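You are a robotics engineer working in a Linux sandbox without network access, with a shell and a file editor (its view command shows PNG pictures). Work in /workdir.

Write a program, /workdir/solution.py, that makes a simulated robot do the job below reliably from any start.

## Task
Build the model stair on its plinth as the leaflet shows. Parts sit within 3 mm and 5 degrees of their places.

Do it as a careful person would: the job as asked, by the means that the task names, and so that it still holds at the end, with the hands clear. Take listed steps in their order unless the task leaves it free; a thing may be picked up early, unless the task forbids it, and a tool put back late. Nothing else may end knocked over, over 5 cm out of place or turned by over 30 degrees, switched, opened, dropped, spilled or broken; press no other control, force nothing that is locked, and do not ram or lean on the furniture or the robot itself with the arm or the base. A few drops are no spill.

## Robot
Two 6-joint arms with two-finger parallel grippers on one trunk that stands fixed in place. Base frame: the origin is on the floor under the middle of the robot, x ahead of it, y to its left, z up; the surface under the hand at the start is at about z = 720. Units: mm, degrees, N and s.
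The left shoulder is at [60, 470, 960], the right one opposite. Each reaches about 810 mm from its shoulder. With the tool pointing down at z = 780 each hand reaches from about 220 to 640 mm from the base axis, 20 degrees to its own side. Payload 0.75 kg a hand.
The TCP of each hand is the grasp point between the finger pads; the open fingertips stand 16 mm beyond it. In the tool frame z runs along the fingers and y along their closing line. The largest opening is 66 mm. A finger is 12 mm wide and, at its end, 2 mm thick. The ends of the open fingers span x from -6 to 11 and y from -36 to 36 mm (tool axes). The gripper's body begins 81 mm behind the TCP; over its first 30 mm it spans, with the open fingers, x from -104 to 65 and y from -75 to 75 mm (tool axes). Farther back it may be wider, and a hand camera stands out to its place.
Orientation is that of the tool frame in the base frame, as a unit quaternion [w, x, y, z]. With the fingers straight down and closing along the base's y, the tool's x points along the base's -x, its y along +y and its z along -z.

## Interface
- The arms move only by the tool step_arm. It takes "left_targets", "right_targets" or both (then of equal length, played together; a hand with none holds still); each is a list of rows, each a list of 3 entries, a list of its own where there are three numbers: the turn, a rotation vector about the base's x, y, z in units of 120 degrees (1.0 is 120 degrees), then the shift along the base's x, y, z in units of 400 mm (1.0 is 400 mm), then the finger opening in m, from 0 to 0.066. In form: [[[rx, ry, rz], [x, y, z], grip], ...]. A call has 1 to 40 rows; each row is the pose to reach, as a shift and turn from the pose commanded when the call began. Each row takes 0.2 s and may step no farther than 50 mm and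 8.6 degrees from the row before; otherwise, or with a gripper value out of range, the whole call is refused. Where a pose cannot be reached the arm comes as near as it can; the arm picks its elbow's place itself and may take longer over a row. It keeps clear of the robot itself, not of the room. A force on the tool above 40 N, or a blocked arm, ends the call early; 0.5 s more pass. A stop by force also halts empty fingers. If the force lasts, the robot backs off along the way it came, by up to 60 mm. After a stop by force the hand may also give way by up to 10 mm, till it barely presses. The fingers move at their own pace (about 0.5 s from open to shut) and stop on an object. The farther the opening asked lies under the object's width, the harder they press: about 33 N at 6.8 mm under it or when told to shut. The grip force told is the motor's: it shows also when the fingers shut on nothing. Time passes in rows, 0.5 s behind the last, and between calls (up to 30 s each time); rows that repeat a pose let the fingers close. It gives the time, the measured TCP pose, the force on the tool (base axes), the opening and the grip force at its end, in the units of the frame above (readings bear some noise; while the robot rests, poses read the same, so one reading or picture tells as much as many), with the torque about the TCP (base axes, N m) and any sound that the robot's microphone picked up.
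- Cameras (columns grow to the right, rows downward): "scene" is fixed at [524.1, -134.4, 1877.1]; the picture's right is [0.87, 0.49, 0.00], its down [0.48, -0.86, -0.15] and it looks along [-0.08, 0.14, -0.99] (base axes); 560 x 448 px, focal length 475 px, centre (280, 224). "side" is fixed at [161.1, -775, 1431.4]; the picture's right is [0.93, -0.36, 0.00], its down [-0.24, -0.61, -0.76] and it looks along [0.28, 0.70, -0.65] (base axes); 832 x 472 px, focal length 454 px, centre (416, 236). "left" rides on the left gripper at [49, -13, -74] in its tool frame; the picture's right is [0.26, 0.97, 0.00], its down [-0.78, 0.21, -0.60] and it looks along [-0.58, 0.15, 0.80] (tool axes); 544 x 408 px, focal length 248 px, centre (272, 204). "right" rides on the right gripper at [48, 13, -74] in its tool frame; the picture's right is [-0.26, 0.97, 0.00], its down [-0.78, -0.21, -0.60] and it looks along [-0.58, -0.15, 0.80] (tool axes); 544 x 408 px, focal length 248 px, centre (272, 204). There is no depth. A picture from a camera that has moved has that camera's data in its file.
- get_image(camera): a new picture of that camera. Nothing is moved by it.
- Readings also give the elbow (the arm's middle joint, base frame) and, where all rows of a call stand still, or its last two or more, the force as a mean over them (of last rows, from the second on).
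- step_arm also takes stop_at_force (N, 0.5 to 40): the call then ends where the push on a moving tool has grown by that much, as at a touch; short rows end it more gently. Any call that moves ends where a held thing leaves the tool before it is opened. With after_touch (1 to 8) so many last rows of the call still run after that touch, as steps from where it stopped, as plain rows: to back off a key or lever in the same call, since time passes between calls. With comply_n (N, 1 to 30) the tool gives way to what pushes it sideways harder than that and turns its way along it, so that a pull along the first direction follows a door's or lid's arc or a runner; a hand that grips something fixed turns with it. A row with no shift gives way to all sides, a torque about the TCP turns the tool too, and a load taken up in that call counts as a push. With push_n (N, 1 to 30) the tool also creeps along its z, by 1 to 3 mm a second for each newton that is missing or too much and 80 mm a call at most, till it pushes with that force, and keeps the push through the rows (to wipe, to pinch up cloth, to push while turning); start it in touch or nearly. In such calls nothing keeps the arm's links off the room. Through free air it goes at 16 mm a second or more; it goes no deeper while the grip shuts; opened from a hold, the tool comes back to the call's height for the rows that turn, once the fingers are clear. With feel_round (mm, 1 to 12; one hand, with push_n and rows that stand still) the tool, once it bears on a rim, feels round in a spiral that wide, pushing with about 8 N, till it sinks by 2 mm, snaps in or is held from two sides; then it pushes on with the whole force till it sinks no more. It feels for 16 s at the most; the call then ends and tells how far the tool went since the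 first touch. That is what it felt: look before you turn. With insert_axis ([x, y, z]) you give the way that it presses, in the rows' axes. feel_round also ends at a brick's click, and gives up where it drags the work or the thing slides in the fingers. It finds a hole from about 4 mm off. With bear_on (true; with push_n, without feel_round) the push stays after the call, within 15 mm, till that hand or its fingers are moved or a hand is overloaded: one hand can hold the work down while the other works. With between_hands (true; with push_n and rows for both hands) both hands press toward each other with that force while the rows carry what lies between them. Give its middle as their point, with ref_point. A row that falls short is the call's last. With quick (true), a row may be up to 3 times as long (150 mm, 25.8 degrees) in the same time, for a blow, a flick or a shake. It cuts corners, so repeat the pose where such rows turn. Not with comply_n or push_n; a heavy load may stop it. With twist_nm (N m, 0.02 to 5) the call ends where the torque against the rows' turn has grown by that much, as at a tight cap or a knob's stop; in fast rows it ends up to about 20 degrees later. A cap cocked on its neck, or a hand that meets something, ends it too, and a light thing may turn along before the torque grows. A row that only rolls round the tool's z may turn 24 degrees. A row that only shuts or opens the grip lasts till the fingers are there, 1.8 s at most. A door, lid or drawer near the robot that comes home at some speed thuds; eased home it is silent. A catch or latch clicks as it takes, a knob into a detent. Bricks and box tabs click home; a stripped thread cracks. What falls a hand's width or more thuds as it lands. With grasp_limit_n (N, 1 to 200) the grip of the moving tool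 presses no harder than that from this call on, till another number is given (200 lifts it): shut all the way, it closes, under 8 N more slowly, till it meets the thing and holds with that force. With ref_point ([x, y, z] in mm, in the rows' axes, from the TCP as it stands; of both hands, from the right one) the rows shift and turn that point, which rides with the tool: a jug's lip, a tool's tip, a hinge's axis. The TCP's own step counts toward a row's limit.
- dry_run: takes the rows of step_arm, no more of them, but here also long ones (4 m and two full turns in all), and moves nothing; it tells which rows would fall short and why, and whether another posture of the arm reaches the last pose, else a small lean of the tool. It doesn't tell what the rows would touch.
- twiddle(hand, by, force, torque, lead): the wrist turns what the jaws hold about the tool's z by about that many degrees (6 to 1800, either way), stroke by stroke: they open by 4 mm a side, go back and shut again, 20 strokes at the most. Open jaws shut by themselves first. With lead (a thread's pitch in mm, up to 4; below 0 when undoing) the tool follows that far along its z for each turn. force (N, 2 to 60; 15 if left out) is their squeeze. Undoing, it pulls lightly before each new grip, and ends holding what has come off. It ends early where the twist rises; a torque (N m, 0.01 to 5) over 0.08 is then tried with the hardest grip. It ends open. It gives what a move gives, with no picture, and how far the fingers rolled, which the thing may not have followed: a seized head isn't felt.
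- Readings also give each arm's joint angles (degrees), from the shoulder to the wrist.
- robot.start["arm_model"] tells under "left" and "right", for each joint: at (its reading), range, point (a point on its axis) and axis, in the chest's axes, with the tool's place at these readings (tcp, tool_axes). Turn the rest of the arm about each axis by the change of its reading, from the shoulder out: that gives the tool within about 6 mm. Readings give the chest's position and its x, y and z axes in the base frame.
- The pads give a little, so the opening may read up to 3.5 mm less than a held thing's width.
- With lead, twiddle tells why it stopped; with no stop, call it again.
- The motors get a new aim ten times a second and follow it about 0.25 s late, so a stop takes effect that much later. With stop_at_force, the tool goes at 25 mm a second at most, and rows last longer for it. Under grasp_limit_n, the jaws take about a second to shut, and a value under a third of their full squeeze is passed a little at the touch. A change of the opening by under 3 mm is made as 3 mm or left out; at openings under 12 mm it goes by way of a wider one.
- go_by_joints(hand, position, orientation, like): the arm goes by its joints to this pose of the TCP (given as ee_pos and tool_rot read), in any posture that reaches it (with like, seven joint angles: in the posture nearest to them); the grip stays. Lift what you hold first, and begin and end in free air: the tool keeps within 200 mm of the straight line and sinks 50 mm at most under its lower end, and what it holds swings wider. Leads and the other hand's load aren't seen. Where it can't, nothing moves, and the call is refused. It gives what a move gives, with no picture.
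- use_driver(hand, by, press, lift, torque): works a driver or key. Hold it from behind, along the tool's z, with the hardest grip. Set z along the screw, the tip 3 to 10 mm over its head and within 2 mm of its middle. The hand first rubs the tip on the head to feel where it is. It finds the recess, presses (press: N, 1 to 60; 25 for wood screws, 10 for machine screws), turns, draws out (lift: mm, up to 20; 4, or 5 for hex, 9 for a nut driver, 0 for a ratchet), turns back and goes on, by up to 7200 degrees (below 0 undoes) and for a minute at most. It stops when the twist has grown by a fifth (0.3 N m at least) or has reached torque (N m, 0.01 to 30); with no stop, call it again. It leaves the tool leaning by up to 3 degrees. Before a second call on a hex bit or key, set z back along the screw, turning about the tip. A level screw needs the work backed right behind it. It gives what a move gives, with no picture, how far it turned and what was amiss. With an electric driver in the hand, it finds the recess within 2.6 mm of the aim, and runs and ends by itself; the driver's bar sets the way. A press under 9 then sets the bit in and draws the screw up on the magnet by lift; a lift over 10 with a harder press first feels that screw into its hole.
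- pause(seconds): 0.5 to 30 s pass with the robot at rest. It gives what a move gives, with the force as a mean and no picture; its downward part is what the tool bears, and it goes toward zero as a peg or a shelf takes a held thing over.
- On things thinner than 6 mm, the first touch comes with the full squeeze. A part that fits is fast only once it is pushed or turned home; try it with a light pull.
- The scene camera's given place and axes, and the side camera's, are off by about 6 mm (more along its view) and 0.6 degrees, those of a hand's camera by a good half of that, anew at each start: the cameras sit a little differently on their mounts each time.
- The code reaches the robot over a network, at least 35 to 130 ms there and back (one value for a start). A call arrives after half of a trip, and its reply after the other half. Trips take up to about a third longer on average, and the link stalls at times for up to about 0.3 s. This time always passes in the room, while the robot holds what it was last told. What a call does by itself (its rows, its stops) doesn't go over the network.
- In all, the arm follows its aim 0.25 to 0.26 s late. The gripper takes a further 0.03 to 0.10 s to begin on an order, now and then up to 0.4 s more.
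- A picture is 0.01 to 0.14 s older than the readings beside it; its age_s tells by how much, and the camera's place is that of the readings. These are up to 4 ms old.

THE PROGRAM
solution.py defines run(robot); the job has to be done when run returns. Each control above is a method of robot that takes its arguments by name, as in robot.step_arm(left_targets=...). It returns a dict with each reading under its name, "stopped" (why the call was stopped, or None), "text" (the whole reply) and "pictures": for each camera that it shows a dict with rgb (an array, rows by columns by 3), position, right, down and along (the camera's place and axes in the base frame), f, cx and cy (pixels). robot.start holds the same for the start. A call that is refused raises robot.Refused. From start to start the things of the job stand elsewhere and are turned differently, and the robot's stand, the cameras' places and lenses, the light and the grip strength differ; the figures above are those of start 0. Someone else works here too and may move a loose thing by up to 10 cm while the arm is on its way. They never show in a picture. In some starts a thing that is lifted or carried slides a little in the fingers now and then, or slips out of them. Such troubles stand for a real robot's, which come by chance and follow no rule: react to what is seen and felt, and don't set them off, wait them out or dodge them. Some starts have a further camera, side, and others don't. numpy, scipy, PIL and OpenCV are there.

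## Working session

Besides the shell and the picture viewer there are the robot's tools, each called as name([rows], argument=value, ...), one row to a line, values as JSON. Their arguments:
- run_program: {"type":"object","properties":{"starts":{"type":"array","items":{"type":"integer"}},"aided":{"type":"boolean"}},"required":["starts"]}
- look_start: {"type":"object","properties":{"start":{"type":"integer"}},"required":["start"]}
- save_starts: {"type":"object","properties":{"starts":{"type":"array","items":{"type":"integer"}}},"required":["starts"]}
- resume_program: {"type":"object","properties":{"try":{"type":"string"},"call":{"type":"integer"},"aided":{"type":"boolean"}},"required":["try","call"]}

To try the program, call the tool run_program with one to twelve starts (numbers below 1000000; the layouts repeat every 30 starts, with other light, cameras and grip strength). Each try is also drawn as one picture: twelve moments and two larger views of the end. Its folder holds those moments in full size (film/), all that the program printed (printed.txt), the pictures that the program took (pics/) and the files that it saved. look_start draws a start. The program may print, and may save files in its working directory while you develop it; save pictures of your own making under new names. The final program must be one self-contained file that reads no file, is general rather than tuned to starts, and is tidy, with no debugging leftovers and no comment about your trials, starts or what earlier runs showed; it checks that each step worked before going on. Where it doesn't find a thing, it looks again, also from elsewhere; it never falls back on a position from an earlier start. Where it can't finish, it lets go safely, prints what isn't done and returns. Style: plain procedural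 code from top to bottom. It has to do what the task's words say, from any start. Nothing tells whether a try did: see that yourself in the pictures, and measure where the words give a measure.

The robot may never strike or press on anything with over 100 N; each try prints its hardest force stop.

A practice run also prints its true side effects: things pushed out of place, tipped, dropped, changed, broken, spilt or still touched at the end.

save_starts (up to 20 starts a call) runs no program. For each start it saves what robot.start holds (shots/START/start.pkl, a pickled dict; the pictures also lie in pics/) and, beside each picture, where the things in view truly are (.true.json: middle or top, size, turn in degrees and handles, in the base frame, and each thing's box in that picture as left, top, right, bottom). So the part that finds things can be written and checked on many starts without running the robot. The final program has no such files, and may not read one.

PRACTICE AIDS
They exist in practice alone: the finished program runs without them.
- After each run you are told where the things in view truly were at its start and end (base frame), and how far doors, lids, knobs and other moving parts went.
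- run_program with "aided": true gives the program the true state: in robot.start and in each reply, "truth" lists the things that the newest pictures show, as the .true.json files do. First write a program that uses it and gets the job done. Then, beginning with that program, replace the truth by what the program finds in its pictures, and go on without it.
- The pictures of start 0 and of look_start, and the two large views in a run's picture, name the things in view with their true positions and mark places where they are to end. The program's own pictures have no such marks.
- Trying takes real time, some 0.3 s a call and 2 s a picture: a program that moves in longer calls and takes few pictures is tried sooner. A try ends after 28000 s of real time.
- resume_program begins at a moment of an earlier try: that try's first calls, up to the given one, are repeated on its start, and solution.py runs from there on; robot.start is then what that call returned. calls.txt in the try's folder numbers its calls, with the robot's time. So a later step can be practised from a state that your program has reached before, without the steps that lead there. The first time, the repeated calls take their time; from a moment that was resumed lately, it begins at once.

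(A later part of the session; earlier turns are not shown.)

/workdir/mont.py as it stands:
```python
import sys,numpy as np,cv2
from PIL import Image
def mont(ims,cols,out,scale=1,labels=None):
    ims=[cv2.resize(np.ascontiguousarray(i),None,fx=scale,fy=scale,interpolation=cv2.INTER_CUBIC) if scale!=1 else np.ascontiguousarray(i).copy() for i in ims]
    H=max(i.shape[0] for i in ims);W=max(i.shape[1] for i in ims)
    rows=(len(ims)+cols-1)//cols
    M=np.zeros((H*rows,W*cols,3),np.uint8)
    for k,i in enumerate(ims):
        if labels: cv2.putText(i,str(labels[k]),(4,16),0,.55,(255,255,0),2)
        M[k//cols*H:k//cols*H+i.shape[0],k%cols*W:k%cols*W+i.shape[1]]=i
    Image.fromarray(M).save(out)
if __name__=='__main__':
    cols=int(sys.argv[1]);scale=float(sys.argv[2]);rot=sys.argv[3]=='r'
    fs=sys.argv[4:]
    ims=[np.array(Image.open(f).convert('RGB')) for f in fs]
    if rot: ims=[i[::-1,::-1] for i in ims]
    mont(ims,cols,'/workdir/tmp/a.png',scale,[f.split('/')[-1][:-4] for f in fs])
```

```bash
cd /workdir && cat src/e_plan.py src/f_look.py
```

```text
# ---------------------------------------------------------------- planning

PARK = np.array([0, -45, 130, 0, 80, 0.0])
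STAND = shape(blocks([(-400, 187, -650, 650, 700, 835)] + [(-20, 140, y - 80, y + 80, 835, 900) for y in (-470, 470)],
                     BLACK), step=200)
BACK_OFF = (12, 28, 50)


def pose_of(world, part):
    return part['T'] if part['holder'] is None else tool(world['arms'][part['holder']]) @ part['T']


def other_arm(world, arm):
    return world['arms']['left' if arm['name'] == 'right' else 'right']


def things(world, but=None):
    """The bodies in the room other than the arms, what they hold, and the part but."""
    loose = [part for part in world['parts'] if part is not but and part['holder'] is None and part['T'] is not None]
    return world['fixed'] + world['furniture'] + [(part['kind']['form'], part['T']) for part in loose]


def laden_bodies(world, arm):
    return arm_bodies(arm) + ([(arm['held']['kind']['form'], pose_of(world, arm['held']))] if arm['held'] else [])


def room_at(arm, q, opening, bodies, load=None, enough=30.0):
    """How far the arm keeps from bodies at each of the joint angles q; load is points in the tool frame."""
    T, (upper, fore) = tool_at(arm, q), limbs_at(arm, q)
    groups = [(carry(T, finger_points(opening)), 0), (carry(T, PALM_SKINS[arm['name']]), 5), (carry(fore, FORE_SKIN), 10),
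              (carry(upper, UPPER_SKIN[UPPER_SKIN[:, 2] > 120]), 10)] + ([] if load is None else [(carry(T, load), 0)])
    least = np.full(len(q), float(enough))
    for points, radius in groups:
        if least.max() > 0:
            least[least > 0] = np.minimum(least[least > 0], room(points[least > 0], radius, bodies, enough))
    return least


def load_of(arm):
    return carry(arm['held']['T'], arm['held']['kind']['skin']) if arm['held'] else None


def route(world, arm, goal):
    """Joint angles that lead to goal clear of all things, or None."""
    bodies, load = things(world) + laden_bodies(world, other_arm(world, arm)), load_of(arm)
    ends = np.array([arm['q'], goal])
    spots, tight = tool_at(arm, ends), room_at(arm, ends, arm['width'], bodies, load)
    nodes = [ends] + [joints_for(arm, frame(up * EZ) @ spots @ frame(-back * EZ))
                      for up, back in ((35, 0), (0, 45), (80, 0), (50, 50), (150, 30), (0, 120), (230, 60))]
    chance = np.random.default_rng(len(bodies))
    mixed = ends[0] + chance.uniform(-0.1, 1.1, (150, 6)) * (ends[1] - ends[0])
    nodes = np.vstack(nodes + [mixed + chance.normal((0, -22, 0, 0, 0, 0), (12, 16, 20, 20, 18, 20), (150, 6)), PARK])
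    nodes = nodes[(leeway(nodes) > 0) | (np.arange(len(nodes)) < 2)]

    def clear(q):
        far = size(tool_at(arm, q)[:, None, :3, 3] - spots[:, :3, 3])
        return room_at(arm, q, arm['width'], bodies, load) > np.minimum((tight - 1.5 + 0.22 * far).min(1), 22)

    lengths, checked = size((nodes[:, None] - nodes) * LEVERS) + 60, set()
    for attempt in range(250):
        before, way = dijkstra(lengths, indices=0, return_predecessors=True)[1], [1]
        while way[0] > 0:
            way.insert(0, before[way[0]])
        if way[0] < 0:
            return None
        for a, b in zip(way, way[1:]):
            if (a, b) not in checked:
                line = np.linspace(nodes[a], nodes[b], int(lengths[a, b] / 16) + 2)[1:]
                if not (clear(line[::-4]).all() and clear(line).all()):
                    lengths[a, b] = lengths[b, a] = np.inf
                    break
                checked.add((a, b))
        else:
            return nodes[way[1:]]
        if attempt == 0:
            lengths[2 + np.flatnonzero(~clear(nodes[2:]))] = np.inf


def opening_for(width, slack):
    return np.clip(width + slack, 14, WIDEST)


def stance_costs(world, arm, part, grasps, widths, poses, slack):
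    """For each grasp, the cost of holding the part through poses and of coming and going with open fingers at the last."""
    bodies, held = things(world, part), poses[-1] @ grasps
    frames = [held] + [held @ frame(-back * EZ) for back in BACK_OFF[::-1]] + [pose @ grasps for pose in poses[:-1]]
    q = joints_for(arm, np.array(frames))
    free = leeway(q).min(0)
    live = np.flatnonzero((free > 0) & (np.abs(q - q[0]).max((0, 2)) < 45))
    least = np.full(len(grasps), 8.0)
    for k in range(len(q)):
        if len(live):
            opening = opening_for(widths[live], slack) if k <= len(BACK_OFF) else widths[live] + 2
            least[live] = np.minimum(least[live], room_at(arm, q[k, live], opening, bodies, enough=8.0))
            live = live[least[live] > 0.8]
    upward = (held @ arm['mount'])[:, 2, 2]
    costs = np.full(len(grasps), np.inf)
    costs[live] = (4 / least - 0.5 + np.maximum(10 - free, 0) / 6 + 2 * np.maximum(upward + 0.55, 0))[live]
    return costs


def way_out(world, part):
    """Poses through which a part is lifted from where it stands, the highest first."""
    rises = np.array([70, 50, 35, 25])
    free = room(carry(frame(np.outer(rises, EZ)) @ part['T'], part['kind']['skin']), 0, things(world, part), 14)
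    top = rises[np.flatnonzero(free >= free.max() - 1)[-1]]
    return [frame(rise * EZ) @ part['T'] for rise in (top, 12, 0)]


def by_family(kind, costs):
    """For each grasp the least cost among those that the part's symmetry makes the same, and which of them has it."""
    table = costs.reshape(-1, kind['families'])
    best = table.argmin(0) * kind['families'] + np.arange(kind['families'])
    return np.tile(table.min(0), len(table)), np.tile(best, len(table))


def place_costs(world, arm, part, grasps, widths):
    """For each grasp the cost of setting the part into its place, and the way that is best for it."""
    table = [extra + stance_costs(world, arm, part, grasps, widths, [part['place'] @ pose for pose in poses], 7)
             for extra, poses in part['kind']['ways']]
    return np.min(table, 0), np.argmin(table, 0)


def rough_apart(grasps, widths):
    """A guess at how far the two hands keep from each other, for each left grasp and each right one."""
    radii, balls = np.array([3, 7, 15] * 2 + [24, 24, 24, 28, 15, 30]), []
    for T, width in zip(grasps, widths):
        finger = np.array([(3, 3, 13), (2, 7, -4), (0, 16, -38)]) + np.multiply.outer(width, EY / 2)[:, None]
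        palm = np.tile([(0, -52, -97), (0, 0, -97), (0, 52, -97), (-85, 0, -115), (55, 0, -81), (0, 0, -160)], (len(T), 1, 1))
        balls.append(carry(T, np.concatenate([finger, finger * (1, -1, 1), palm], 1)).astype(np.float32))
    return np.min([cdist(balls[0][:, i], balls[1][:, j]) - radii[i] - radii[j] for i in range(12) for j in range(12)], 0)


def hands_apart(first, second):
    """How far two hands keep from each other when one of them comes or goes; each is (arm, grasp, width)."""
    least = 14
    for (arm, grasp, width), (other, take, span) in ((first, second), (second, first)):
        T = take @ frame(np.outer((0, 10, 20, 35, 50), -EZ))
        hand = hand_bodies(arm['name'], grasp, width)
        for points, radius in ((finger_points(span), 0), (finger_points(opening_for(span, 12)), 0), (PALM_SKINS[other['name']], 8)):
            least = min(least, room(carry(T, points), radius, hand, 14).min())
    return least


def meeting(world, giver, taker, part, grasp, take):
    """A pose of the part, low over the bench, at which one hand can pass it to the other; or None."""
    chance, count = np.random.default_rng(0), 6000
    spots = carry(world['base'], chance.uniform((270, -120, 820), (480, 120, 1080), (count, 3)))
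    poses = frame(spots, Rotation.from_quat(chance.normal(size=(count, 4))).as_matrix())
    poses = poses @ frame(-(grasp[:3, 3] + take[:3, 3]) / 2)
    q = np.array([joints_for(arm, poses @ T @ frame(-back * EZ)) for arm, T in ((giver, grasp), (taker, take))
                  for back in (0, BACK_OFF[-1])])
    free = leeway(q).min(0) - 2 * np.maximum(np.abs(q[::2] - q[1::2]).max((0, 2)) - 25, 0)
    costs = np.maximum(20 - free, 0) / 6 + spots[:, 2] / 60 + size((q[0] - giver['q']) * LEVERS) / 600
    costs += 2 * np.maximum((poses @ take @ taker['mount'])[:, 2, 2] + 0.4, 0)
    best = [k for k in np.argsort(costs) if free[k] > 3][:60]
    if not best:
        return None
    bodies, skin = things(world, part), carry(inverse(grasp), part['kind']['skin'])
    least = np.min([room_at(arm, q[k, best], WIDEST, bodies, skin if k == 0 else None)
                    for k, arm in enumerate((giver, giver, taker, taker))], 0)
    for k in np.array(best)[least > 25]:
        limbs = arm_bodies(dict(giver, q=q[0, k]))[3:]
        if room_at(taker, q[2:, k], WIDEST, limbs).min() > 15 and room_at(
                giver, q[:2, k], WIDEST, arm_bodies(dict(taker, q=q[2, k]))[3:]).min() > 15:
            return poses[k]


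def plan(world, part):
    """The cheapest chain of holds that takes a part to its place, and its cost.

    A hold is (arm, grasp, width, the part's pose as it is taken); a part that is in a hand already begins with that."""
    kind, holds, firsts, lasts = part['kind'], [], [], []
    grasps, widths, count = kind['grasps'], kind['widths'], len(kind['grasps'])
    chance = np.random.default_rng(len(kind['grasps']))
    for arm in world['arms'].values():
        last = by_family(kind, place_costs(world, arm, part, grasps, widths)[0])[0] + kind['costs']
        first = np.full(count, np.inf)
        if not part['holder']:
            costs = stance_costs(world, arm, part, grasps, widths, way_out(world, part), 10) + kind['costs']
            best = by_family(kind, costs)[1]
            first[best] = costs[best]
        chosen = [np.argsort(first + last)[:5], chance.permutation(count)[:120]]
        chosen += [np.argsort(costs + chance.uniform(0, 4, count))[:min(200, (costs < np.inf).sum())] for costs in (first, last)]
        chosen = np.unique(np.concatenate(chosen))
        holds.append([(arm, grasps[k], widths[k], kind['costs'][k]) for k in chosen])
        firsts, lasts = firsts + list(first[chosen]), lasts + list(last[chosen])
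        if arm['held'] is part:
            own = kind['turns'] @ inverse(part['T'])
            holds[-1].append((arm, own[0], part['width'], 0))
            firsts.append(0)
            lasts.append(place_costs(world, arm, part, own, np.full(len(own), part['width']))[0].min())
    apart = rough_apart(*([np.array([hold[k] for hold in side]) for side in holds] for k in (1, 2)))
    lefts, holds = len(holds[0]), holds[0] + holds[1]
    lengths, meetings = np.full((len(holds) + 2,) * 2, np.inf), {}
    lengths[:lefts, lefts:-2] = np.where(apart > 3, 5 + 20 / np.clip(apart, 3, 25), np.inf)
    lengths[:-2, :-2] = np.minimum(lengths, lengths.T)[:-2, :-2] + [hold[3] for hold in holds]
    lengths[-2, :-2], lengths[:-2, -1] = np.add(firsts, 0.01), np.add(lasts, 0.01)
    for _ in range(120):
        costs, before = dijkstra(lengths, indices=len(holds), return_predecessors=True)
        if costs[-1] == np.inf:
            break
        chain = [before[-1]]
        while before[chain[0]] < len(holds):
            chain.insert(0, before[chain[0]])
        for a, b in zip(chain, chain[1:]):
            if (a, b) not in meetings:
                fits = hands_apart(holds[a][:3], holds[b][:3]) > 3
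                meetings[a, b] = meeting(world, holds[a][0], holds[b][0], part, holds[a][1], holds[b][1]) if fits else None
            if meetings[a, b] is None:
                lengths[a] += 0.1
                lengths[:, b] += 0.1
                lengths[a, b] = np.inf
                break
        else:
            poses = [part['T']] + [meetings[pair] for pair in zip(chain, chain[1:])]
            return [holds[k][:3] + (pose,) for k, pose in zip(chain, poses)], costs[-1]
    return None, np.inf


def viewpoints(world, arm, points, reach, part=None, crosswise=None, more=(), seed=0):
    """Joint angles from which the arm's camera has a good view of points, the best first.

    The part does not count as hiding them; the view should run across the line from crosswise; more are further bodies."""
    chance, count, middle = np.random.default_rng(seed), 5000, points.mean(0)
    azimuth, slant, roll, far = chance.uniform((0, 12, 0, reach[0]), (360, 72, 360, reach[1]), (count, 4)).T
    cameras = frame(middle) @ spin(EZ, azimuth) @ spin(EY, 180 - slant) @ spin(EZ, roll) @ frame(np.outer(far, -EZ)) @ spin(EX, -20)
    q, eyes = joints_for(arm, cameras @ inverse(arm['mount'])), cameras[:, :3, 3]
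    costs = np.maximum(12 - leeway(q), 0) / 8 + size((q - arm['q']) * LEVERS) / 1500 + far / 100 + np.abs(slant - 45) / 60
    if crosswise is not None:
        costs += 3 * (unit(eyes - middle) @ unit(crosswise - middle)) ** 2
    best = np.flatnonzero(leeway(q) > 2)
    best = best[np.argsort(costs[best] + chance.uniform(0, 1.5, len(best)))[:160]]
    other = other_arm(world, arm)
    around = things(world, part) + arm_bodies(other) + list(more)
    if len(best):
        best = best[room_at(arm, q[best], WIDEST, things(world) + laden_bodies(world, other) + list(more)) > 24][:60]
    for k in best:
        seen = (points - eyes[k]) @ cameras[k, :3, :3]
        hidden = cast(around + hand_bodies(arm['name'], cameras[k] @ inverse(arm['mount']), WIDEST)[:2], eyes[k], points - eyes[k])
        shown = (np.abs(seen[:, :2]) < seen[:, 2:] * (1, 0.75)).all(1) & (hidden[0] > 1 - 2 / seen[:, 2])
        costs[k] += 6 * (1 - shown.mean())
    return list(q[best[np.argsort(costs[best])]])
# ---------------------------------------------------------------- looking
# One Kalman filter holds the errors of both arms and, in its last six places, that of the part in question.

PART = slice(48, 54)
PINCH = np.array([PAD, 0, 12])
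FIT_FLOOR = variances(0.12, 0.12, 0.12, 0.06, 0.06, 0.06)
ASTRAY = block_diag(*[np.zeros((18, 18)), variances(1.5, 1.5, 1.5, 0.5, 0.5, 0.5)] * 2, np.zeros((6, 6)))
SLID = block_diag(np.zeros((48, 48)), variances(4, 0.8, 4, 2, 6, 2))
SHIFTED = block_diag(np.zeros((48, 48)), variances(4, 4, 2, 2, 2, 4))
FAIR, GOOD = 0.4, 0.68
LENS = dict(f=248, centre=np.array([271.5, 203.5]), extent=np.array([544, 408]))


def doubt_part(world, *deviations):
    """Takes up a part whose pose is this uncertain: in the tool's axes if it is held, else in the bench's."""
    world['doubt'][PART] = world['doubt'][:, PART] = 0
    world['doubt'][PART, PART] = variances(*deviations)


def hand_view(world, arm):
    picture = world['robot'].get_image(camera=arm['name'])['pictures'][arm['name']]
    arm['q'] = joints_of(inverse(frame(SHOULDERS[arm['name']])) @ camera_of(picture) @ inverse(arm['read_mount']))
    return dict(view_of(picture, tool(arm) @ arm['mount']), arm=arm)


def edges_in(world, view, part=None, M=np.eye(4)):
    """The edges that a view should show of the part, or else of the plinth, the racks and the stair so far, once moved by M."""
    others = [p for p in world['parts'] if p['T'] is not None and p is not part]
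    standing = world['fixed'] + [(p['kind']['form'], p['T']) for p in others if p['done']]
    loose = [(p['kind']['form'], pose_of(world, p)) for p in others if not p['done']]
    screens = [body for arm in world['arms'].values() for body in arm_bodies(arm)[:2 if arm is view.get('arm') else 5]]
    if part is None:
        return sight(view, [(form, M @ T) for form, T in standing], [], screens + [(form, M @ T) for form, T in loose])
    return sight(view, [(part['kind']['form'], M @ pose_of(world, part))], standing + loose, screens, 3.0)


def about_of(part):
    return PINCH if part['holder'] else carry(part['T'], part['kind']['middle'])


def shown_by(world, view, part, errors):
    """The frame of the part, or else of the bench, as the view's camera would see it with those errors."""
    arm, T = view['arm'], np.eye(4) if part is None else motion(errors[..., PART], about_of(part)) @ part['T']
    if part is not None and part['holder']:
        holder = world['arms'][part['holder']]
        T = tool_at(holder, holder['q'], errors[..., holder['span']]) @ T
    return view['T'] @ inverse(tool_at(arm, arm['q'], errors[..., arm['span']]) @ arm['mount']) @ T


def spread_in(world, view, part, pivot):
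    """How the errors move the part or the bench about pivot in a view, and the covariance of that motion."""
    errors = world['errors']
    slopes = gap(shown_by(world, view, part, errors + 0.01 * np.eye(54)), shown_by(world, view, part, errors), pivot).T / 0.01
    return slopes, slopes @ world['doubt'] @ slopes.T + FIT_FLOOR


def correct(world, edges, part, pose):
    """Corrects all beliefs by edges that were drawn for the part, or else the bench, at a pose that nearly fits their view."""
    view, errors, pivot = edges['view'], world['errors'], edges['points'].mean(0)
    slopes, spread = spread_in(world, view, part, pivot)
    mean = gap(shown_by(world, view, part, errors), pose, pivot)
    x, left, match = settle([edges], pivot, spread, widths=(1.3, 0.8), mean=mean)
    shot(view, edges, motion(x, pivot), part and part['name'], match, x - mean, left, spread)  #D
    if match < FAIR:
        return
    gain, fitted, e = world['doubt'] @ slopes.T @ np.linalg.inv(spread), motion(x, pivot) @ pose, errors
    for _ in range(3):
        e = errors + gain @ (gap(fitted, shown_by(world, view, part, e), pivot) + slopes @ (e - errors))
    errors[:] = e
    world['doubt'] -= gain @ (spread - left) @ gain.T
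    world['doubt'] = (world['doubt'] + world['doubt'].T) / 2
    if part is not None:
        part['T'] = motion(errors[PART], about_of(part)) @ part['T']
        errors[PART] = 0


def locate(world, views, part=None):
    """Fits the part, or else the standing things, to the hands' views and corrects all beliefs.

    Where they match poorly it searches more widely. Gives how well they match, or None if they should not show."""
    for view in views:
        view['T'] = tool(view['arm']) @ view['arm']['mount']
    sets = [edges for edges in (edges_in(world, view, part) for view in views) if edges['weight'].sum() > 8]
    if not sets:
        return None
    pivot, doubt, best = np.vstack([edges['points'] for edges in sets]).mean(0), world['doubt'], None
    for wider in (0, 1):
        world['doubt'] = doubt + wider * (ASTRAY if part is None else SLID if part['holder'] else SHIFTED)
        spread = np.mean([spread_in(world, edges['view'], part, pivot)[1] for edges in sets], 0)
        M = motion(seek(sets, pivot, spread)[0], pivot)
        moved = [edges_in(world, edges['view'], part, M) for edges in sets]
        moved = [edges for edges in moved if edges['weight'].sum() > 8]
        match = settle(moved, pivot, spread, widths=(1.3, 0.8))[2] if moved else 0
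        if best is None or match > max(best[0] + 0.07, FAIR):
            best = match, M, moved, world['doubt']
        if wider: log('   wider', part and part['name'], best[0], match, gap(M, np.eye(4), pivot))  #D
        if match > GOOD:
            break
    match, M, moved, world['doubt'] = best
    pose = M if part is None else M @ pose_of(world, part)
    for edges in moved:
        correct(world, edges, part, pose)
    return match


def look(world, arms, part=None):
    """Takes a picture with each of the arms and finds in them the standing things, then the part; gives the last match."""
    views = [hand_view(world, arm) for arm in arms]
    matches = [locate(world, [view]) for view in views]
    return matches[0] if part is None else locate(world, views, part)


def telling(world, arm, part, pivot):
    """The information that the arm's picture would give on the part's shift and turn about pivot, relative to the stair."""
    view = dict(LENS, T=tool(arm) @ arm['mount'], arm=arm)
    spread = FIT_FLOOR
    for edges, known in ((edges_in(world, view, part), variances(50, 50, 50, 50, 50, 50)),
                         (edges_in(world, view), variances(0.6, 0.6, 0.6, 0.2, 0.2, 0.2))):
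        slopes = slopes_of(view, edges['points'], edges['across'], pivot)[edges['sure']]
        spread = spread + np.linalg.inv(np.linalg.inv(known) + slopes.T @ slopes / 6)
    return np.linalg.inv(spread)


def watch_post(world, part, pose, last):
    """Joint angles from which the free hand best sees the held part at pose, on its way to last; the best first."""
    arm, kind = world['arms'][part['holder']], part['kind']
    watcher, grasp = other_arm(world, arm), inverse(part['T'])
    there = dict(arm, q=joints_for(arm, pose @ grasp))
    swept = [body for back in (0, BACK_OFF[-1]) for body in arm_bodies(dict(arm, q=joints_for(arm, last @ grasp @ frame(-back * EZ))))]
    feet = carry(pose, kind['feet'])
    points = np.vstack([carry(pose, kind['skin'][::len(kind['skin']) // 24])] + [feet] * 4)
    span, pivot = size(np.ptp(points, axis=0)), feet.mean(0)
    posts = viewpoints(world, watcher, points, (100 + span / 4, 240 + span / 4), part, None, swept)[:14]
    known = np.linalg.inv(variances(3, 3, 3, 3, 3, 3))
    known += telling(dict(world, arms={arm['name']: there, watcher['name']: watcher}), there, part, pivot) / 4
    levers = np.vstack([np.c_[np.eye(3), np.radians(np.cross(foot - pivot, np.eye(3)))] for foot in feet])
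    blurs = []
    for q in posts:
        eye = dict(watcher, q=q, width=WIDEST)
        total = known + telling(dict(world, arms={arm['name']: there, watcher['name']: eye}), eye, part, pivot)
        blurs.append(np.sqrt(np.trace(levers @ np.linalg.inv(total) @ levers.T) / len(feet)))
    log('  posts', np.array(blurs))  #D
    return [posts[k] for k in np.argsort(blurs + 0.01 * np.arange(len(posts)))]


def fit_mount(start, arm):
    """Finds how a camera sits on its hand from the outline of the fingers in its picture."""
    view = view_of(start['pictures'][arm['name']], arm['mount'])
    edges = sight(view, [(BLADES[side], frame(side * arm['width'] / 2 * EY)) for side in (1, -1)], [])
    edges, pivot = some(edges, edges['sure'] & (edges['points'][:, 2] > -31)), arm['mount'][:3, 3]
    x, _, match = seek([edges], pivot, variances(4, 4, 4, 0.3, 0.3, 0.3), grid((12, 1.5), (9, 1.5), (12, 1.5), 0, 0, 0))
    log('mount', arm['name'], x, match)  #D
    if match > 0.4:
        arm['mount'] = inverse(motion(x, pivot)) @ arm['mount']


def scene_view(world):
    picture = world['robot'].get_image(camera='scene')['pictures']['scene']
    return view_of(picture, world.get('scene', camera_of(picture)))


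def fit_bench(world):
    """Finds the plinth and the racks in the scene camera's picture, and sets the bench frame by them."""
    view = scene_view(world)
    camera, base = view['T'], frame((-520, 0, -720))
    for spread, trials in ((variances(60, 60, 6, 0.4, 0.4, 2), grid((200, 8), (240, 8), 0, 0, 0, (4, 4))),
                           (variances(4, 4, 6, 0.4, 0.4, 1), None)):
        edges = sight(dict(view, T=base @ camera), world['fixed'], [(p['kind']['form'], p['T']) for p in world['parts'] if p['racked']])
        x, _, match = seek([edges], np.zeros(3), spread, trials)
        shot(edges['view'], edges, motion(x), 'bench', match, x, _, spread)  #D
        base = inverse(motion(x)) @ base
    world['scene'] = base @ camera
    origin = inverse(base)[:3, 3]
    world['base'] = spin(EZ, turn_of(base)[2]) @ frame((-origin[0], -origin[1], -origin[2]))
    for name, arm in world['arms'].items():
        arm['base'] = world['base'] @ frame(SHOULDERS[name])
    world['furniture'] = [(BENCH_TOP, np.eye(4)), (STAND, world['base'])]
    return match > 0.2


def fit_leaflet(world, view):
    """Finds the leaflet, which stands behind the plinth, by its outline."""
    guess = frame((150, 220, 0))
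    edges = sight(view, [(LEAFLET, guess)], [])
    edges = some(edges, carry(inverse(guess), edges['points']) @ (260, 0, -150) < 100)
    x, _, match = seek([edges], guess[:3, 3], variances(50, 90, 2, 0.3, 0.3, 10), grid((100, 8), (220, 8), 0, 0, 0, (28, 4)))
    shot(view, edges, motion(x, guess[:3, 3]), 'leaflet', match, x, _, _)  #D
    world['furniture'].append((LEAFLET, motion(x, guess[:3, 3]) @ guess))


def traces_of(world, view, part):
    """Where a view has the part's colour, and where it has that colour though nothing known would give it."""
    width, height = view['extent']
    pixels = np.stack(np.meshgrid(np.arange(0.5, width, 2), np.arange(0.5, height, 2)), -1)
    rays, eye = rays_of(view, pixels.reshape(-1, 2)), view['T'][:3, 3]
    arms = [body for arm in world['arms'].values() for body in arm_bodies(arm)[:2 if arm is view.get('arm') else 5]]
    reach, stuff, _ = cast(things(world, part) + arms, eye, rays)
    ground = eye + rays * reach[:, None]
    stuff[(np.abs(ground[:, :2] - (20, 0)) > (320, 620)).any(1)] = BLACK
    stuff = cv2.resize(stuff.reshape(pixels.shape[:2]).astype(np.uint8), (width, height), interpolation=cv2.INTER_NEAREST)
    rgb = cv2.GaussianBlur(view['rgb'].astype(np.float32), (0, 0), 0.7)
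    if (stuff == BENCH).mean() > 0.05:
        rgb *= np.array([127, 126, 123]) / np.median(rgb[stuff == BENCH], axis=0)
    bright, yellow = rgb.mean(2), (rgb[..., 1] - rgb[..., 2]) / (rgb.mean(2) + 10)
    if part['kind']['stuff'] == OAK:
        like = np.clip((yellow - 0.2) / 0.12, 0, 1)
    else:
        like = np.clip((bright - 140) / 35, 0, 1) * (np.abs(yellow) < 0.1)
    known = cv2.dilate(np.isin(stuff, (part['kind']['stuff'], BLACK, PAPER)).astype(np.uint8), np.ones((5, 5)))
    return like.astype(np.float32), (like * (1 - known)).astype(np.float32), ground.reshape(*pixels.shape[:2], 3)


def candidates(world, view, part, rests, near=None, count=5):
    """Poses in which the part may lie in a view, the best first, each with its score; near is (point, distance)."""
    kind, chance = part['kind'], np.random.default_rng(0)
    like, new, ground = traces_of(world, view, part)
    weights = new[::2, ::2] ** 2 * (1 if near is None else size(ground - near[0]) < near[1])
    if weights.sum() < 2:
        return []
    inner = chance.uniform(kind['form']['low'], kind['form']['high'], (600, 3))
    inner, found = inner[depth_in(kind['form'], inner) > 0.5][:50], []
    for rest in rests:
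        lying = frame(-carry(rest, kind['form']['corners'])[:, 2].min() * EZ) @ frame(-carry(rest, kind['middle']) * (1, 1, 0)) @ rest
        points = carry(lying, inner)
        seeds = ground.reshape(-1, 3)[chance.choice(weights.size, 6000, p=(weights / weights.sum()).ravel())]
        poses = frame(seeds) @ spin(EZ, chance.uniform(0, 360, 6000)) @ frame(-points[chance.integers(len(points), size=6000)] * (1, 1, 0))
        for step in (4, 2, 0):
            pixels = project(view, carry(poses, points))[0]
            scores, best = sampled(0.3 * like + 0.7 * new, pixels).mean(1), []
            left = scores.copy()
            for _ in range(4 * count if step else count):
                best.append(left.argmax())
                left[size(pixels - pixels[best[-1]]).mean(1) < 0.15 * size(np.ptp(pixels[best[-1]], axis=0))] -= 1
            scores, poses = scores[best], poses[best]
            if step:
                poses = (poses[:, None] @ motion(chance.normal(size=(60, 6)) * step * (1, 1, 0, 0, 0, 1) * (np.arange(60) > 0)[:, None])).reshape(-1, 4, 4)
        found += [(score, pose @ lying) for score, pose in zip(scores, poses) if score > 0.25]
    results, kept = [], part['T']
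    for colour, T in sorted(found, key=lambda entry: -entry[0])[:3 * count]:
        corners = carry(T, kind['form']['corners'])
        top = carry(T, kind['skin']) * (1, 1, 0) + (corners[:, 2].max() + 25) * EZ
        T = frame((np.percentile([top[0, 2] - cast(things(world, part), point, -EZ[None])[0][0] for point in top[::len(top) // 12 + 1]], 80) - corners[:, 2].min()) * EZ) @ T
        for spread in (variances(5, 5, 1, 0.5, 0.5, 12 if size(kind['form']['high'] - kind['form']['low']) < 70 else 3), variances(1.5, 1.5, 1, 0.5, 0.5, 2)):
            part['T'] = T
            edges, pivot, match = edges_in(world, view, part), carry(T, kind['middle']), 0
            if len(edges['points']) > 5:
                x, _, match = seek([edges], pivot, spread)
                T = motion(x, pivot) @ T
        colour = sampled(0.3 * like + 0.7 * new, project(view, carry(T[None], inner))[0]).mean()
        results.append((colour * match, T))
    part['T'] = kept
    return sorted(results, key=lambda entry: -entry[0])
```

```bash
cd /workdir && cat src/g_job.py devhook.py build.py lg.sh
```

```text
# ---------------------------------------------------------------- handling the parts

IN_HAND = (1, 0.3, 1, 0.8, 1.5, 0.8)


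def travel(world, arm, *goals):
    """Takes an arm to the first of these sets of joint angles that it can get to, round whatever is in the way."""
    for goal in goals[:3]:
        path = route(world, arm, goal)
        log('travel', arm['name'], goal.round(0), None if path is None else len(path))  #D
        if path is not None:
            arm['sag'], arm['play'] = 0.5 * arm['sag'], 0.8 * arm['play']
            arrived = drive(world, arm, path, 0.8)
            learn(arm, goal if arrived else arm['q'])
            return arrived
    return False


def park(world, arm):
    return np.abs(arm['q'] - PARK).max() < 8 or travel(world, arm, PARK)


def steer(world, arm, T, points, within, tries=4):
    """Brings the tool to T until points (in the tool's frame) lie within that many mm of their places."""
    for _ in range(tries):
        if size(carry(tool(arm), points) - carry(T, points)).max() < within:
            break
        if not glide(world, arm, T):
            return False
    log('  steer', arm['name'], _, gap(tool(arm), T), within)  #D
    return True


def back_away(world, arm):
    return glide(world, arm, tool(arm) @ frame(-BACK_OFF[-1] * EZ), pace=0.25)


def calibrate(world, arm):
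    """Looks at the plinth and the racks from several sides until the arm's errors are known."""
    side = 1 if arm['name'] == 'left' else -1
    spots = [(-60, 200, 10), (0, 0, 30), (-60, 200, 10), (0, 280, 20), (0, 60, 20), (-100, 300, 10)]
    good = 0
    for seed, spot in enumerate(spots):
        points = np.multiply(spot, (1, side, 1)) + np.array(corners_of(-70, 70, -90, 90, 20, 20))
        far = (330, 380) if good == 0 else (230, 300)
        last = tool(arm)[:3, 3] if good else None
        if travel(world, arm, *viewpoints(world, arm, points, far, crosswise=last, seed=seed)):
            good += (look(world, [arm]) or 0) > FAIR
        if good == 4:
            break
    log('calibrated', arm['name'], good, arm['errors'])  #D
    return park(world, arm) and good > 1


def inspect(world, part, rests, T):
    """Looks closely for the part near the pose T, with whichever hand has a view."""
    part['T'], points = T, carry(T, part['kind']['skin'][::4])
    span = size(np.ptp(points, axis=0))
    for arm in sorted(world['arms'].values(), key=lambda arm: size(arm['base'][:3, 3] - T[:3, 3])):
        set_fingers(world, arm, WIDEST)
        if travel(world, arm, *viewpoints(world, arm, points, (130 + span / 3, 220 + span / 3), part)):
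            view = hand_view(world, arm)
            locate(world, [view])
            view['T'] = tool(arm) @ arm['mount']
            found = candidates(world, view, part, rests, (points.mean(0), span / 2 + 25))
            log('inspect', part['name'], np.array([f[0] for f in found]))  #D
            if found and found[0][0] > 0.25:
                part['T'] = found[0][1]
                doubt_part(world, 1.5, 1.5, 0.5, 1, 1, 2)
                locate(world, [view], part)
                return True
            park(world, arm)
    part['T'] = None
    return False


def find(world, part):
    """Finds a loose part: where it was, else wherever the scene camera shows something like it."""
    rests = part['kind']['rests']
    if part['T'] is not None and inspect(world, part, rests[:1], part['T']):
        return True
    for arm in world['arms'].values():
        park(world, arm)
    return any(inspect(world, part, rests, T) for _, T in candidates(world, scene_view(world), part, rests, count=3)[:3])


def close_on(world, part, arm, grasp, width):
    """Brings open fingers round the part, looking on the way, and shuts them. Gives the part's pose in the hand, or None."""
    if not part['holder']:
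        park(world, other_arm(world, arm))
    set_fingers(world, arm, opening_for(width, 10))
    planned = pose_of(world, part)
    if not travel(world, arm, joints_for(arm, planned @ grasp @ frame(-BACK_OFF[-1] * EZ))):
        return None
    doubt_part(world, *(IN_HAND if part['holder'] else (0.5, 0.5, 0.3, 0.5, 0.5, 0.6)))
    for back in (22, 12):
        match = look(world, [arm], part)
        if match is not None and match < 0.3:
            part['racked'] = False
            back_away(world, arm)
            return None
        goal = pose_of(world, part) @ grasp
        if not steer(world, arm, goal @ frame(-back * EZ), [PINCH], 1.5, 3):
            return None
    log('  seen', part['name'], gap(pose_of(world, part), planned))  #D
    if not steer(world, arm, goal, [PINCH], 1.2, 3):
        return None
    set_fingers(world, arm, 0)
    log('  closed', arm['width'], 'for', width, 'tool moved', gap(tool(arm), goal))  #D
    if not max(0.8, width - 4.5) < arm['width'] < width + 2:
        set_fingers(world, arm, opening_for(width, 10))
        back_away(world, arm)
        return None
    slide = gap(inverse(tool(arm)) @ pose_of(world, part), inverse(grasp), PINCH)
    return motion(slide * (1, 0, 1, 0, 1, 0), PINCH) @ inverse(grasp)


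def take(world, part, hold):
    """Picks the part up or takes it from the other hand."""
    arm, grasp, width, pose = hold
    giver = world['arms'].get(part['holder'])
    if giver and not (park(world, arm) and travel(world, giver, joints_for(giver, pose @ inverse(part['T'])))):
        return False
    rise = 0 if giver else way_out(world, part)[0][2, 3] - part['T'][2, 3]
    T = close_on(world, part, arm, grasp, width)
    if T is None:
        return False
    if giver:
        set_fingers(world, giver, opening_for(part['width'], 12))
        giver['held'] = None
    part.update(T=T, holder=arm['name'], width=width, racked=False)
    arm['held'] = part
    if giver:
        back_away(world, giver)
    else:
        glide(world, arm, frame(rise * EZ) @ tool(arm), 0.15)
    doubt_part(world, *IN_HAND)
    match = look(world, [arm], part)
    log('  in hand', match, gap(part['T'], inverse(grasp), PINCH), arm['width'])  #D
    return not giver or park(world, giver)


def misses(world, part, pose):
    """How far the part's feet are from where they would be at pose: sideways, and upward."""
    off = carry(pose_of(world, part), part['kind']['feet']) - carry(pose, part['kind']['feet'])
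    return size(off[:, :2]).max(), off[:, 2].max()


def lower_in(world, part, eyes, above, goal):
    """Lowers the held part through above to goal in short steps; where it is held up, it slides about, bearing lightly."""
    arm, chance, aside, stuck = eyes[0], np.random.default_rng(), np.zeros(3), 0
    top = above[2, 3] - goal[2, 3]

    def aim(height):
        return frame(aside) @ motion(gap(above, goal) * height / top, goal[:3, 3]) @ goal @ inverse(part['T'])

    for _ in range(40):
        height = misses(world, part, goal)[1]
        if height < 0.9 or (stuck > 1 and height < 2):
            return True
        step = 7 if stuck == 0 else 4 if stuck % 5 else -3
        if not glide(world, arm, aim(max(height - step, -2.5)), 0.06, True):
            return False
        if stuck % 3 == 0:
            world['doubt'][PART, PART] += variances(0.4, 0.1, 0.4, 0.3, 0.7, 0.3)
            look(world, eyes, part)
        now = misses(world, part, goal)[1]
        log('  lower', height, '->', now, 'off', gap(pose_of(world, part), goal), 'aside', aside[:2])  #D
        if stuck == 0 or now < held_up - 2.5:
            held_up, stuck = now, int(now > height - step / 2)
        else:
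            stuck += 1
            aside = chance.normal(size=3) * min(0.06 * stuck, 0.7) * (1, 1, 0)
        if stuck > 20:
            break
    glide(world, arm, aim(top))
    return False


def put(world, part):
    """Sets the held part into its place, watched by the other hand, and lets go."""
    arm, kind = world['arms'][part['holder']], part['kind']
    watcher = other_arm(world, arm)
    costs, ways = place_costs(world, arm, part, kind['turns'] @ inverse(part['T']), np.full(len(kind['turns']), part['width']))
    part['T'] = part['T'] @ inverse(kind['turns'][costs.argmin()])
    poses = [part['place'] @ pose for pose in kind['ways'][ways[costs.argmin()]][1]]
    if not (park(world, watcher) and travel(world, arm, joints_for(arm, poses[0] @ inverse(part['T'])))):
        return False
    set_fingers(world, watcher, WIDEST)
    eyes = [arm, watcher] if travel(world, watcher, *watch_post(world, part, *poses[-2:])) else [arm]
    doubt_part(world, *IN_HAND)
    for pose in poses[1:-2] + [frame(rise * EZ) @ poses[-2] for rise in (11, 5, 0)]:
        if pose[2, 3] != poses[-2][2, 3] + 5:
            look(world, eyes, part)
        log('  at', gap(pose_of(world, part), part['place']))  #D
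        if not glide(world, arm, pose @ inverse(part['T']), 0.1):
            return False
    log('  at', gap(pose_of(world, part), part['place']))  #D
    if not lower_in(world, part, eyes, poses[-2], poses[-1]):
        glide(world, arm, poses[0] @ inverse(part['T']))
        return False
    set_fingers(world, arm, opening_for(part['width'], 7))
    part.update(T=part['place'], holder=None)
    arm['held'] = None
    back_away(world, arm)
    set_fingers(world, arm, opening_for(part['width'], 20))
    doubt_part(world, 0.6, 0.6, 1, 0.7, 0.7, 0.7)
    match = look(world, eyes, part)
    off = gap(part['T'], part['place'], carry(part['place'], kind['middle']))
    log('PUT', part['name'], match, off)  #D
    part['done'] = match is not None and match > 0.3 and size(off[:3]) < 2 and size(off[3:]) < 3.5
    if part['done']:
        part['T'] = part['place']
    return park(world, watcher) and part['done']


def build_in(world, part):
    """Does whatever it takes to get one part into its place."""
    for _ in range(6):
        if not (part['holder'] or part['racked'] or find(world, part)):
            continue
        holds, cost = plan(world, part)
        log('PLAN', part['name'], cost, holds and ' -> '.join(h[0]['name'] + ' ' + desc(h[1]) for h in holds))  #D
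        if holds is None:
            return False
        if not part['holder']:
            take(world, part, holds[0])
        elif len(holds) > 1:
            take(world, part, holds[1])
        else:
            put(world, part)
        if part['done']:
            return True
    return False


def survey(world):
    """Parks the arms, finds the bench and the loose parts, and calibrates both arms."""
    for arm in world['arms'].values():
        fit_mount(world['robot'].start, arm)
        set_aim(world, arm, world['robot'].start)
        drive(world, arm, [PARK], 0.8)
    if not any(fit_bench(world) for _ in range(3)):
        return False
    view = scene_view(world)
    fit_leaflet(world, view)
    for part in world['parts']:
        if part['T'] is None:
            found = candidates(world, view, part, part['kind']['rests'][:1], count=3)
            part['T'] = found[0][1] if found and found[0][0] > 0.15 else None
            log('survey', part['name'], np.array([f[0] for f in found]), found and (found[0][1][:3, 3], turn_of(found[0][1])))  #D
    return all([calibrate(world, arm) for arm in world['arms'].values()])


def new_world(robot):
    errors = np.zeros(54)
    arms = {name: new_arm(robot.start, name, errors, slice(24 * k, 24 * k + 24)) for k, name in enumerate(SHOULDERS)}
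    return dict(robot=robot, errors=errors, doubt=block_diag(ARM_DOUBT, ARM_DOUBT, np.eye(6)), parts=parts_list(),
                arms=arms, fixed=[(form, np.eye(4)) for form in [PLINTH] + RACKS])


def run(robot):
    world = new_world(robot)
    if not survey(world):
        return
    for part in world['parts']:
        if not (part['done'] or build_in(world, part)):
            print('Not done:', part['name'])
            break
# development helpers (not part of the final program)
import pickle,time,os
from PIL import Image
np.set_printoptions(precision=2,suppress=True,linewidth=200)
DEV=dict(f=None,calls=0,clock=0,shots=0,trace=[],t0=time.time(),save=True,quiet=False)
def log(*a):
    if DEV['quiet']: return
    a=[round(float(x),2) if isinstance(x,(float,np.floating)) else x for x in a]
    print('[%d %.0f|%.0f]'%(DEV['calls'],DEV['clock'],time.time()-DEV['t0']),*a,file=DEV['f'],flush=True)
def trace(*a): DEV['trace'].append((DEV['calls'],)+a)
def overlay(view,sets,scale=2,crop=None,M=None):
    im=cv2.resize(np.ascontiguousarray(view['rgb']),None,fx=scale,fy=scale,interpolation=cv2.INTER_CUBIC)
    for e in sets:
        if not len(e['points']): continue
        e=dict(e,view=view)
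        px,across,off,match,con=cross_sections(e,np.eye(4) if M is None else M,3)
        pl,m=peaks_of(off,match,con); g=(m*np.exp(-.5*(pl/.8)**2)).max(1)
        for p,gg,su in zip(px,g,e['sure']):
            q=(p+.5)*scale-.5
            if np.abs(q).max()<5000: cv2.circle(im,(int(q[0]*16),int(q[1]*16)),14 if su else 9,((0,255,0) if su else (0,200,255)) if gg>.3 else (255,0,255) if su else (255,150,0),-1,cv2.LINE_AA,4)
    if crop: im=im[int(crop[1]*scale):int(crop[3]*scale),int(crop[0]*scale):int(crop[2]*scale)]
    return im
def shot(view,edges,M,name,quality,x,left,spread):
    if DEV['quiet']: return
    DEV['shots']+=1;n=DEV['shots'];who=view['arm']['name'] if 'arm' in view else 'scene'
    log('   #%d'%n,who,name,'n',len(edges['points']),'q',quality,'x',x,'sd',np.sqrt(np.diag(left)).round(2))
    if DEV['save']:
        os.makedirs('dbg',exist_ok=True)
        pickle.dump(dict(png=cv2.imencode('.jpg',view['rgb'],[cv2.IMWRITE_JPEG_QUALITY,96,cv2.IMWRITE_JPEG_SAMPLING_FACTOR,cv2.IMWRITE_JPEG_SAMPLING_FACTOR_444])[1],f=view['f'],centre=view['centre'],T=view['T'],M=M,name=name,who=who,q=quality,
            poses=DEV['poses']() if 'poses' in DEV else None,
            edges={k:(v.astype(np.float32) if v.dtype==float else v) for k,v in edges.items() if k!='view'}),open('dbg/%d.pkl'%n,'wb'))
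class Proxy:
    def __init__(s,r): s.r=r;s.start=r.start
    def __getattr__(s,n):
        def f(**k):
            DEV['calls']+=1;o=getattr(s.r,n)(**k);DEV['clock']=o.get('clock',DEV['clock']);return o
        return f
def keep_state(world,tag):
    w={k:v for k,v in world.items() if k not in('robot','fixed','furniture','parts','arms')}
    w['parts']=[{k:v for k,v in p.items() if k not in('kind','place')} for p in world['parts']]
    w['arms']={n:dict(a,held=a['held'] and a['held']['name']) for n,a in world['arms'].items()}
    w['leaflet']=world['furniture'][2][1];w['calls']=DEV['calls']
    os.makedirs('st',exist_ok=True);pickle.dump(w,open('st/%s.pkl'%tag.replace(' ','_'),'wb'));pickle.dump(DEV['trace'],open('trace.pkl','wb'))
    log('STATE',tag,'call',DEV['calls'])
def load_state(world,path):
    w=pickle.load(open(path,'rb'))
    for p,s in zip(world['parts'],w.pop('parts')): p.update(s)
    arms=w.pop('arms');leaf=w.pop('leaflet');DEV['calls']=w.pop('calls');world.update(w)
    for n,a in arms.items():
        a['errors']=world['errors'][a['span']];a['held']=next((p for p in world['parts'] if p['name']==a['held']),None)
    world['arms']=arms;world['furniture']=[(BENCH_TOP,np.eye(4)),(STAND,world['base']),(LEAFLET,leaf)]
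_new_world,_survey,_build_in,_run=new_world,survey,build_in,run
class Enough(Exception): pass
def new_world(robot):
    DEV['f']=open('log.txt','w');DEV['t0']=time.time()
    if RESUME:
        world=dict(parts=parts_list(),fixed=[(f,np.eye(4)) for f in [PLINTH]+RACKS]);load_state(world,RESUME)
    else: world=_new_world(robot)
    world['robot']=Proxy(robot);DEV['world']=world
    DEV['poses']=lambda:{p['name']:(pose_of(world,p),p['done'],p['holder']) for p in world['parts'] if p['T'] is not None}|{n:(tool(a),a['width'],a['q']) for n,a in world['arms'].items()}
    return world
def survey(world): return bool(RESUME) or _survey(world)
def build_in(world,part):
    keep_state(world,part['name'])
    if [p['name'] for p in world['parts']].index(part['name'])>LAST: raise Enough
    return _build_in(world,part)
def run(robot):
    try: _run(robot);log('FINISHED',[p['name'] for p in DEV['world']['parts'] if not p['done']])
    except Enough: pass
    finally: pickle.dump(DEV['trace'],open('trace.pkl','wb'))
def desc(g): return 'at %s dir %s cl %s'%(carry(g,[PAD,0,13]).round(0),g[:3,2].round(1),g[:3,1].round(0))
# usage: build.py final | build.py [last_part_index] [state file]
import sys,glob
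text='\n\n'.join(open(f).read() for f in sorted(glob.glob('/workdir/src/*.py')))
if sys.argv[1:2]==['final']:
    text=''.join(l for l in text.splitlines(True) if not l.rstrip().endswith('#D'))
else:
    text+='\n\n'+open('/workdir/devhook.py').read()+'\nLAST=%s\nRESUME=%r\n'%(sys.argv[1] if sys.argv[1:] else 99,glob.glob('/workdir/runs/%s*/st/%s.pkl'%tuple(sys.argv[2:4]))[0] if sys.argv[2:] else None)
    if sys.argv[2:]:
        import pickle;print('resume at call',pickle.load(open(glob.glob('/workdir/runs/%s*/st/%s.pkl'%tuple(sys.argv[2:4]))[0],'rb'))['calls'])
open('/workdir/solution.py','w').write(text);compile(text,'solution.py','exec');print(text.count('\n'),'lines')
#!/bin/bash
# lg.sh RUN [from-pattern] : log without the fit lines
f=$(ls -d /workdir/runs/$1*/ | head -1)log.txt
sed -n "/${2:-.}/,\$p" $f | grep -v -E '^\S+ \S+ +#[0-9]+ |wider None' | sed -E 's/ +/ /g; s/\[ /[/g' | cut -c1-${W:-150}
```

```bash
cd /workdir && python3 build.py 9 020 tread_1 && cat sh.py dev.py | head -80; ls runs | tail -5
```

```text
resume at call 246
1643 lines
# usage: sh.py run [-r raw] [-z zoom on edges] [-c cols] n n n
from dev import *
a=sys.argv[1:];run=a.pop(0);raw='-r' in a;zoom='-z' in a;cols=3
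if '-c' in a: i=a.index('-c');cols=int(a[i+1]);del a[i:i+2]
ims=[];W=1620//cols;H=W*3//4
for n in [int(x) for x in a if x[0]!='-']:
    d=load_shot(run,n);v=d['view'];x0,y0,w=0,0,v['extent'][0]
    if zoom:
        px=project(v,carry(d['M'],d['edges']['points']))[0];c=(px.min(0)+px.max(0))/2;w=min(540,max(120,np.ptp(px[:,0])*1.25,np.ptp(px[:,1])*1.6))
        x0,y0=np.clip(c-[w/2,w*3/8],0,v['extent']-[w,w*.75])
    s=W/w;im=overlay(v,[] if raw else [d['edges']],s,(x0,y0,x0+w,y0+w*.75),d['M']);im=cv2.resize(im,(W,H))
    cv2.putText(im,'%d %s %s %.2f'%(n,d['who'],d['name'],d['q']),(4,14),0,.5,(255,255,0),1);ims.append(im)
mont(ims,cols,'/workdir/tmp/a.png')
import sys,pickle,glob,time
sys.path.insert(0,'/workdir')
from mont import mont
RESUME=None;LAST=99
for _f in sorted(glob.glob('/workdir/src/*.py'))+['/workdir/devhook.py']: exec(compile(open(_f).read(),_f,'exec'),globals())
DEV['save']=False
def load_shot(run,n):
    d=pickle.load(open(glob.glob('/workdir/runs/%s*/dbg/%d.pkl'%(run,n))[0],'rb'))
    v=view_of(dict(rgb=cv2.imdecode(d['png'],1),f=d['f'],cx=d['centre'][0]+.5,cy=d['centre'][1]+.5),d['T'])
    d['view']=v;d['edges']={k:(x.astype(float) if x.dtype==np.float32 else x) for k,x in d['edges'].items()};d['edges']['view']=v
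    return d
def world_at(run,d,tag=None):
    """world as at a shot (arms at their believed tool poses)"""
    world=dict(parts=parts_list(),fixed=[(f,np.eye(4)) for f in [PLINTH]+RACKS])
    load_state(world,sorted(glob.glob('/workdir/runs/%s*/st/%s.pkl'%(run,tag or '*')))[0])
    P=d['poses']
    for n,a in world['arms'].items():
        a['width']=P[n][1];a['q']=joints_for(a,P[n][0]);a['held']=None
    for p in world['parts']:
        p['T']=None
        if p['name'] in P:
            T,p['done'],p['holder']=P[p['name']]
            p['T']=T if not p['holder'] else inverse(P[p['holder']][0])@T
            if p['holder']: world['arms'][p['holder']]['held']=p
    return world
018_start0
019_start0
019_start33
019_start64
020_start0
```

resume_program(try="020_start0", call=246)

```text
start 0: the program ran to its end; ended at 1091 s after 275 calls; force stops 0; side effects: stair tread3 is still touched; picture: runs/021_start0/film.png
truly, at the start (base frame, mm): plain string middle [515.0, -260.0, 790.0], turned -90.0 degrees; bored string middle [575.0, -260.0, 790.0], turned -90.0 degrees; riser middle [515.0, 372.0, 739.0], turned -90.0 degrees; tread middle [340.0, 444.0, 732.0], turned -86.0 degrees; spindle middle [405.0, -185.0, 786.0], turned -90.0 degrees; riser middle [515.0, 334.0, 739.0], turned -90.0 degrees; tread middle [345.0, 366.0, 732.0], turned -84.0 degrees; spindle middle [405.0, -225.0, 786.0], turned -90.0 degrees; riser middle [515.0, 296.0, 739.0], turned -90.0 degrees; tread middle [350.0, 278.0, 732.0], turned -103.0 degrees; spindle middle [405.0, -265.0, 786.0], turned -90.0 degrees; riser middle [515.0, 258.0, 739.0], turned -90.0 degrees; tread middle [352.0, 190.0, 732.0], turned -90.0 degrees; spindle middle [405.0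, -305.0, 786.0], turned -90.0 degrees; handrail middle [357.0, -18.0, 728.0], turned -74.0 degrees; short newel post middle [357.0, -380.0, 804.0], turned -90.0 degrees
truly, at the end (base frame, mm): plain string middle [473.0, 49.0, 796.0], turned -90.0 degrees; bored string middle [557.0, 49.0, 796.0], turned -90.0 degrees; riser middle [515.0, -1.0, 839.0], turned -90.0 degrees; tread middle [515.0, 73.0, 798.0], turned -90.0 degrees; spindle middle [405.0, -185.0, 786.0], turned -90.0 degrees; riser middle [515.0, 43.0, 809.0], turned -90.0 degrees; tread middle [515.0, 117.0, 768.0], turned -90.0 degrees; spindle middle [405.0, -225.0, 786.0], turned -90.0 degrees; riser middle [515.0, 86.0, 779.0], turned -90.0 degrees; tread middle [516.0, 29.0, 828.0], turned -90.0 degrees; spindle middle [405.0, -265.0, 786.0], turned -90.0 degrees; riser middle [515.0, 131.0, 749.0], turned -90.0 degrees; tread middle [354.0, 105.0, 859.0], turned -21.0 degrees; spindle middle [405.0, -305.0, 786.0], turned -90.0 degrees; handrail middle [357.0, -18.0, 728.0], turned -74.0 degrees; short newel post middle [357.0, -380.0, 804.0], turned -90.0 degrees
Not done: tread 4
```

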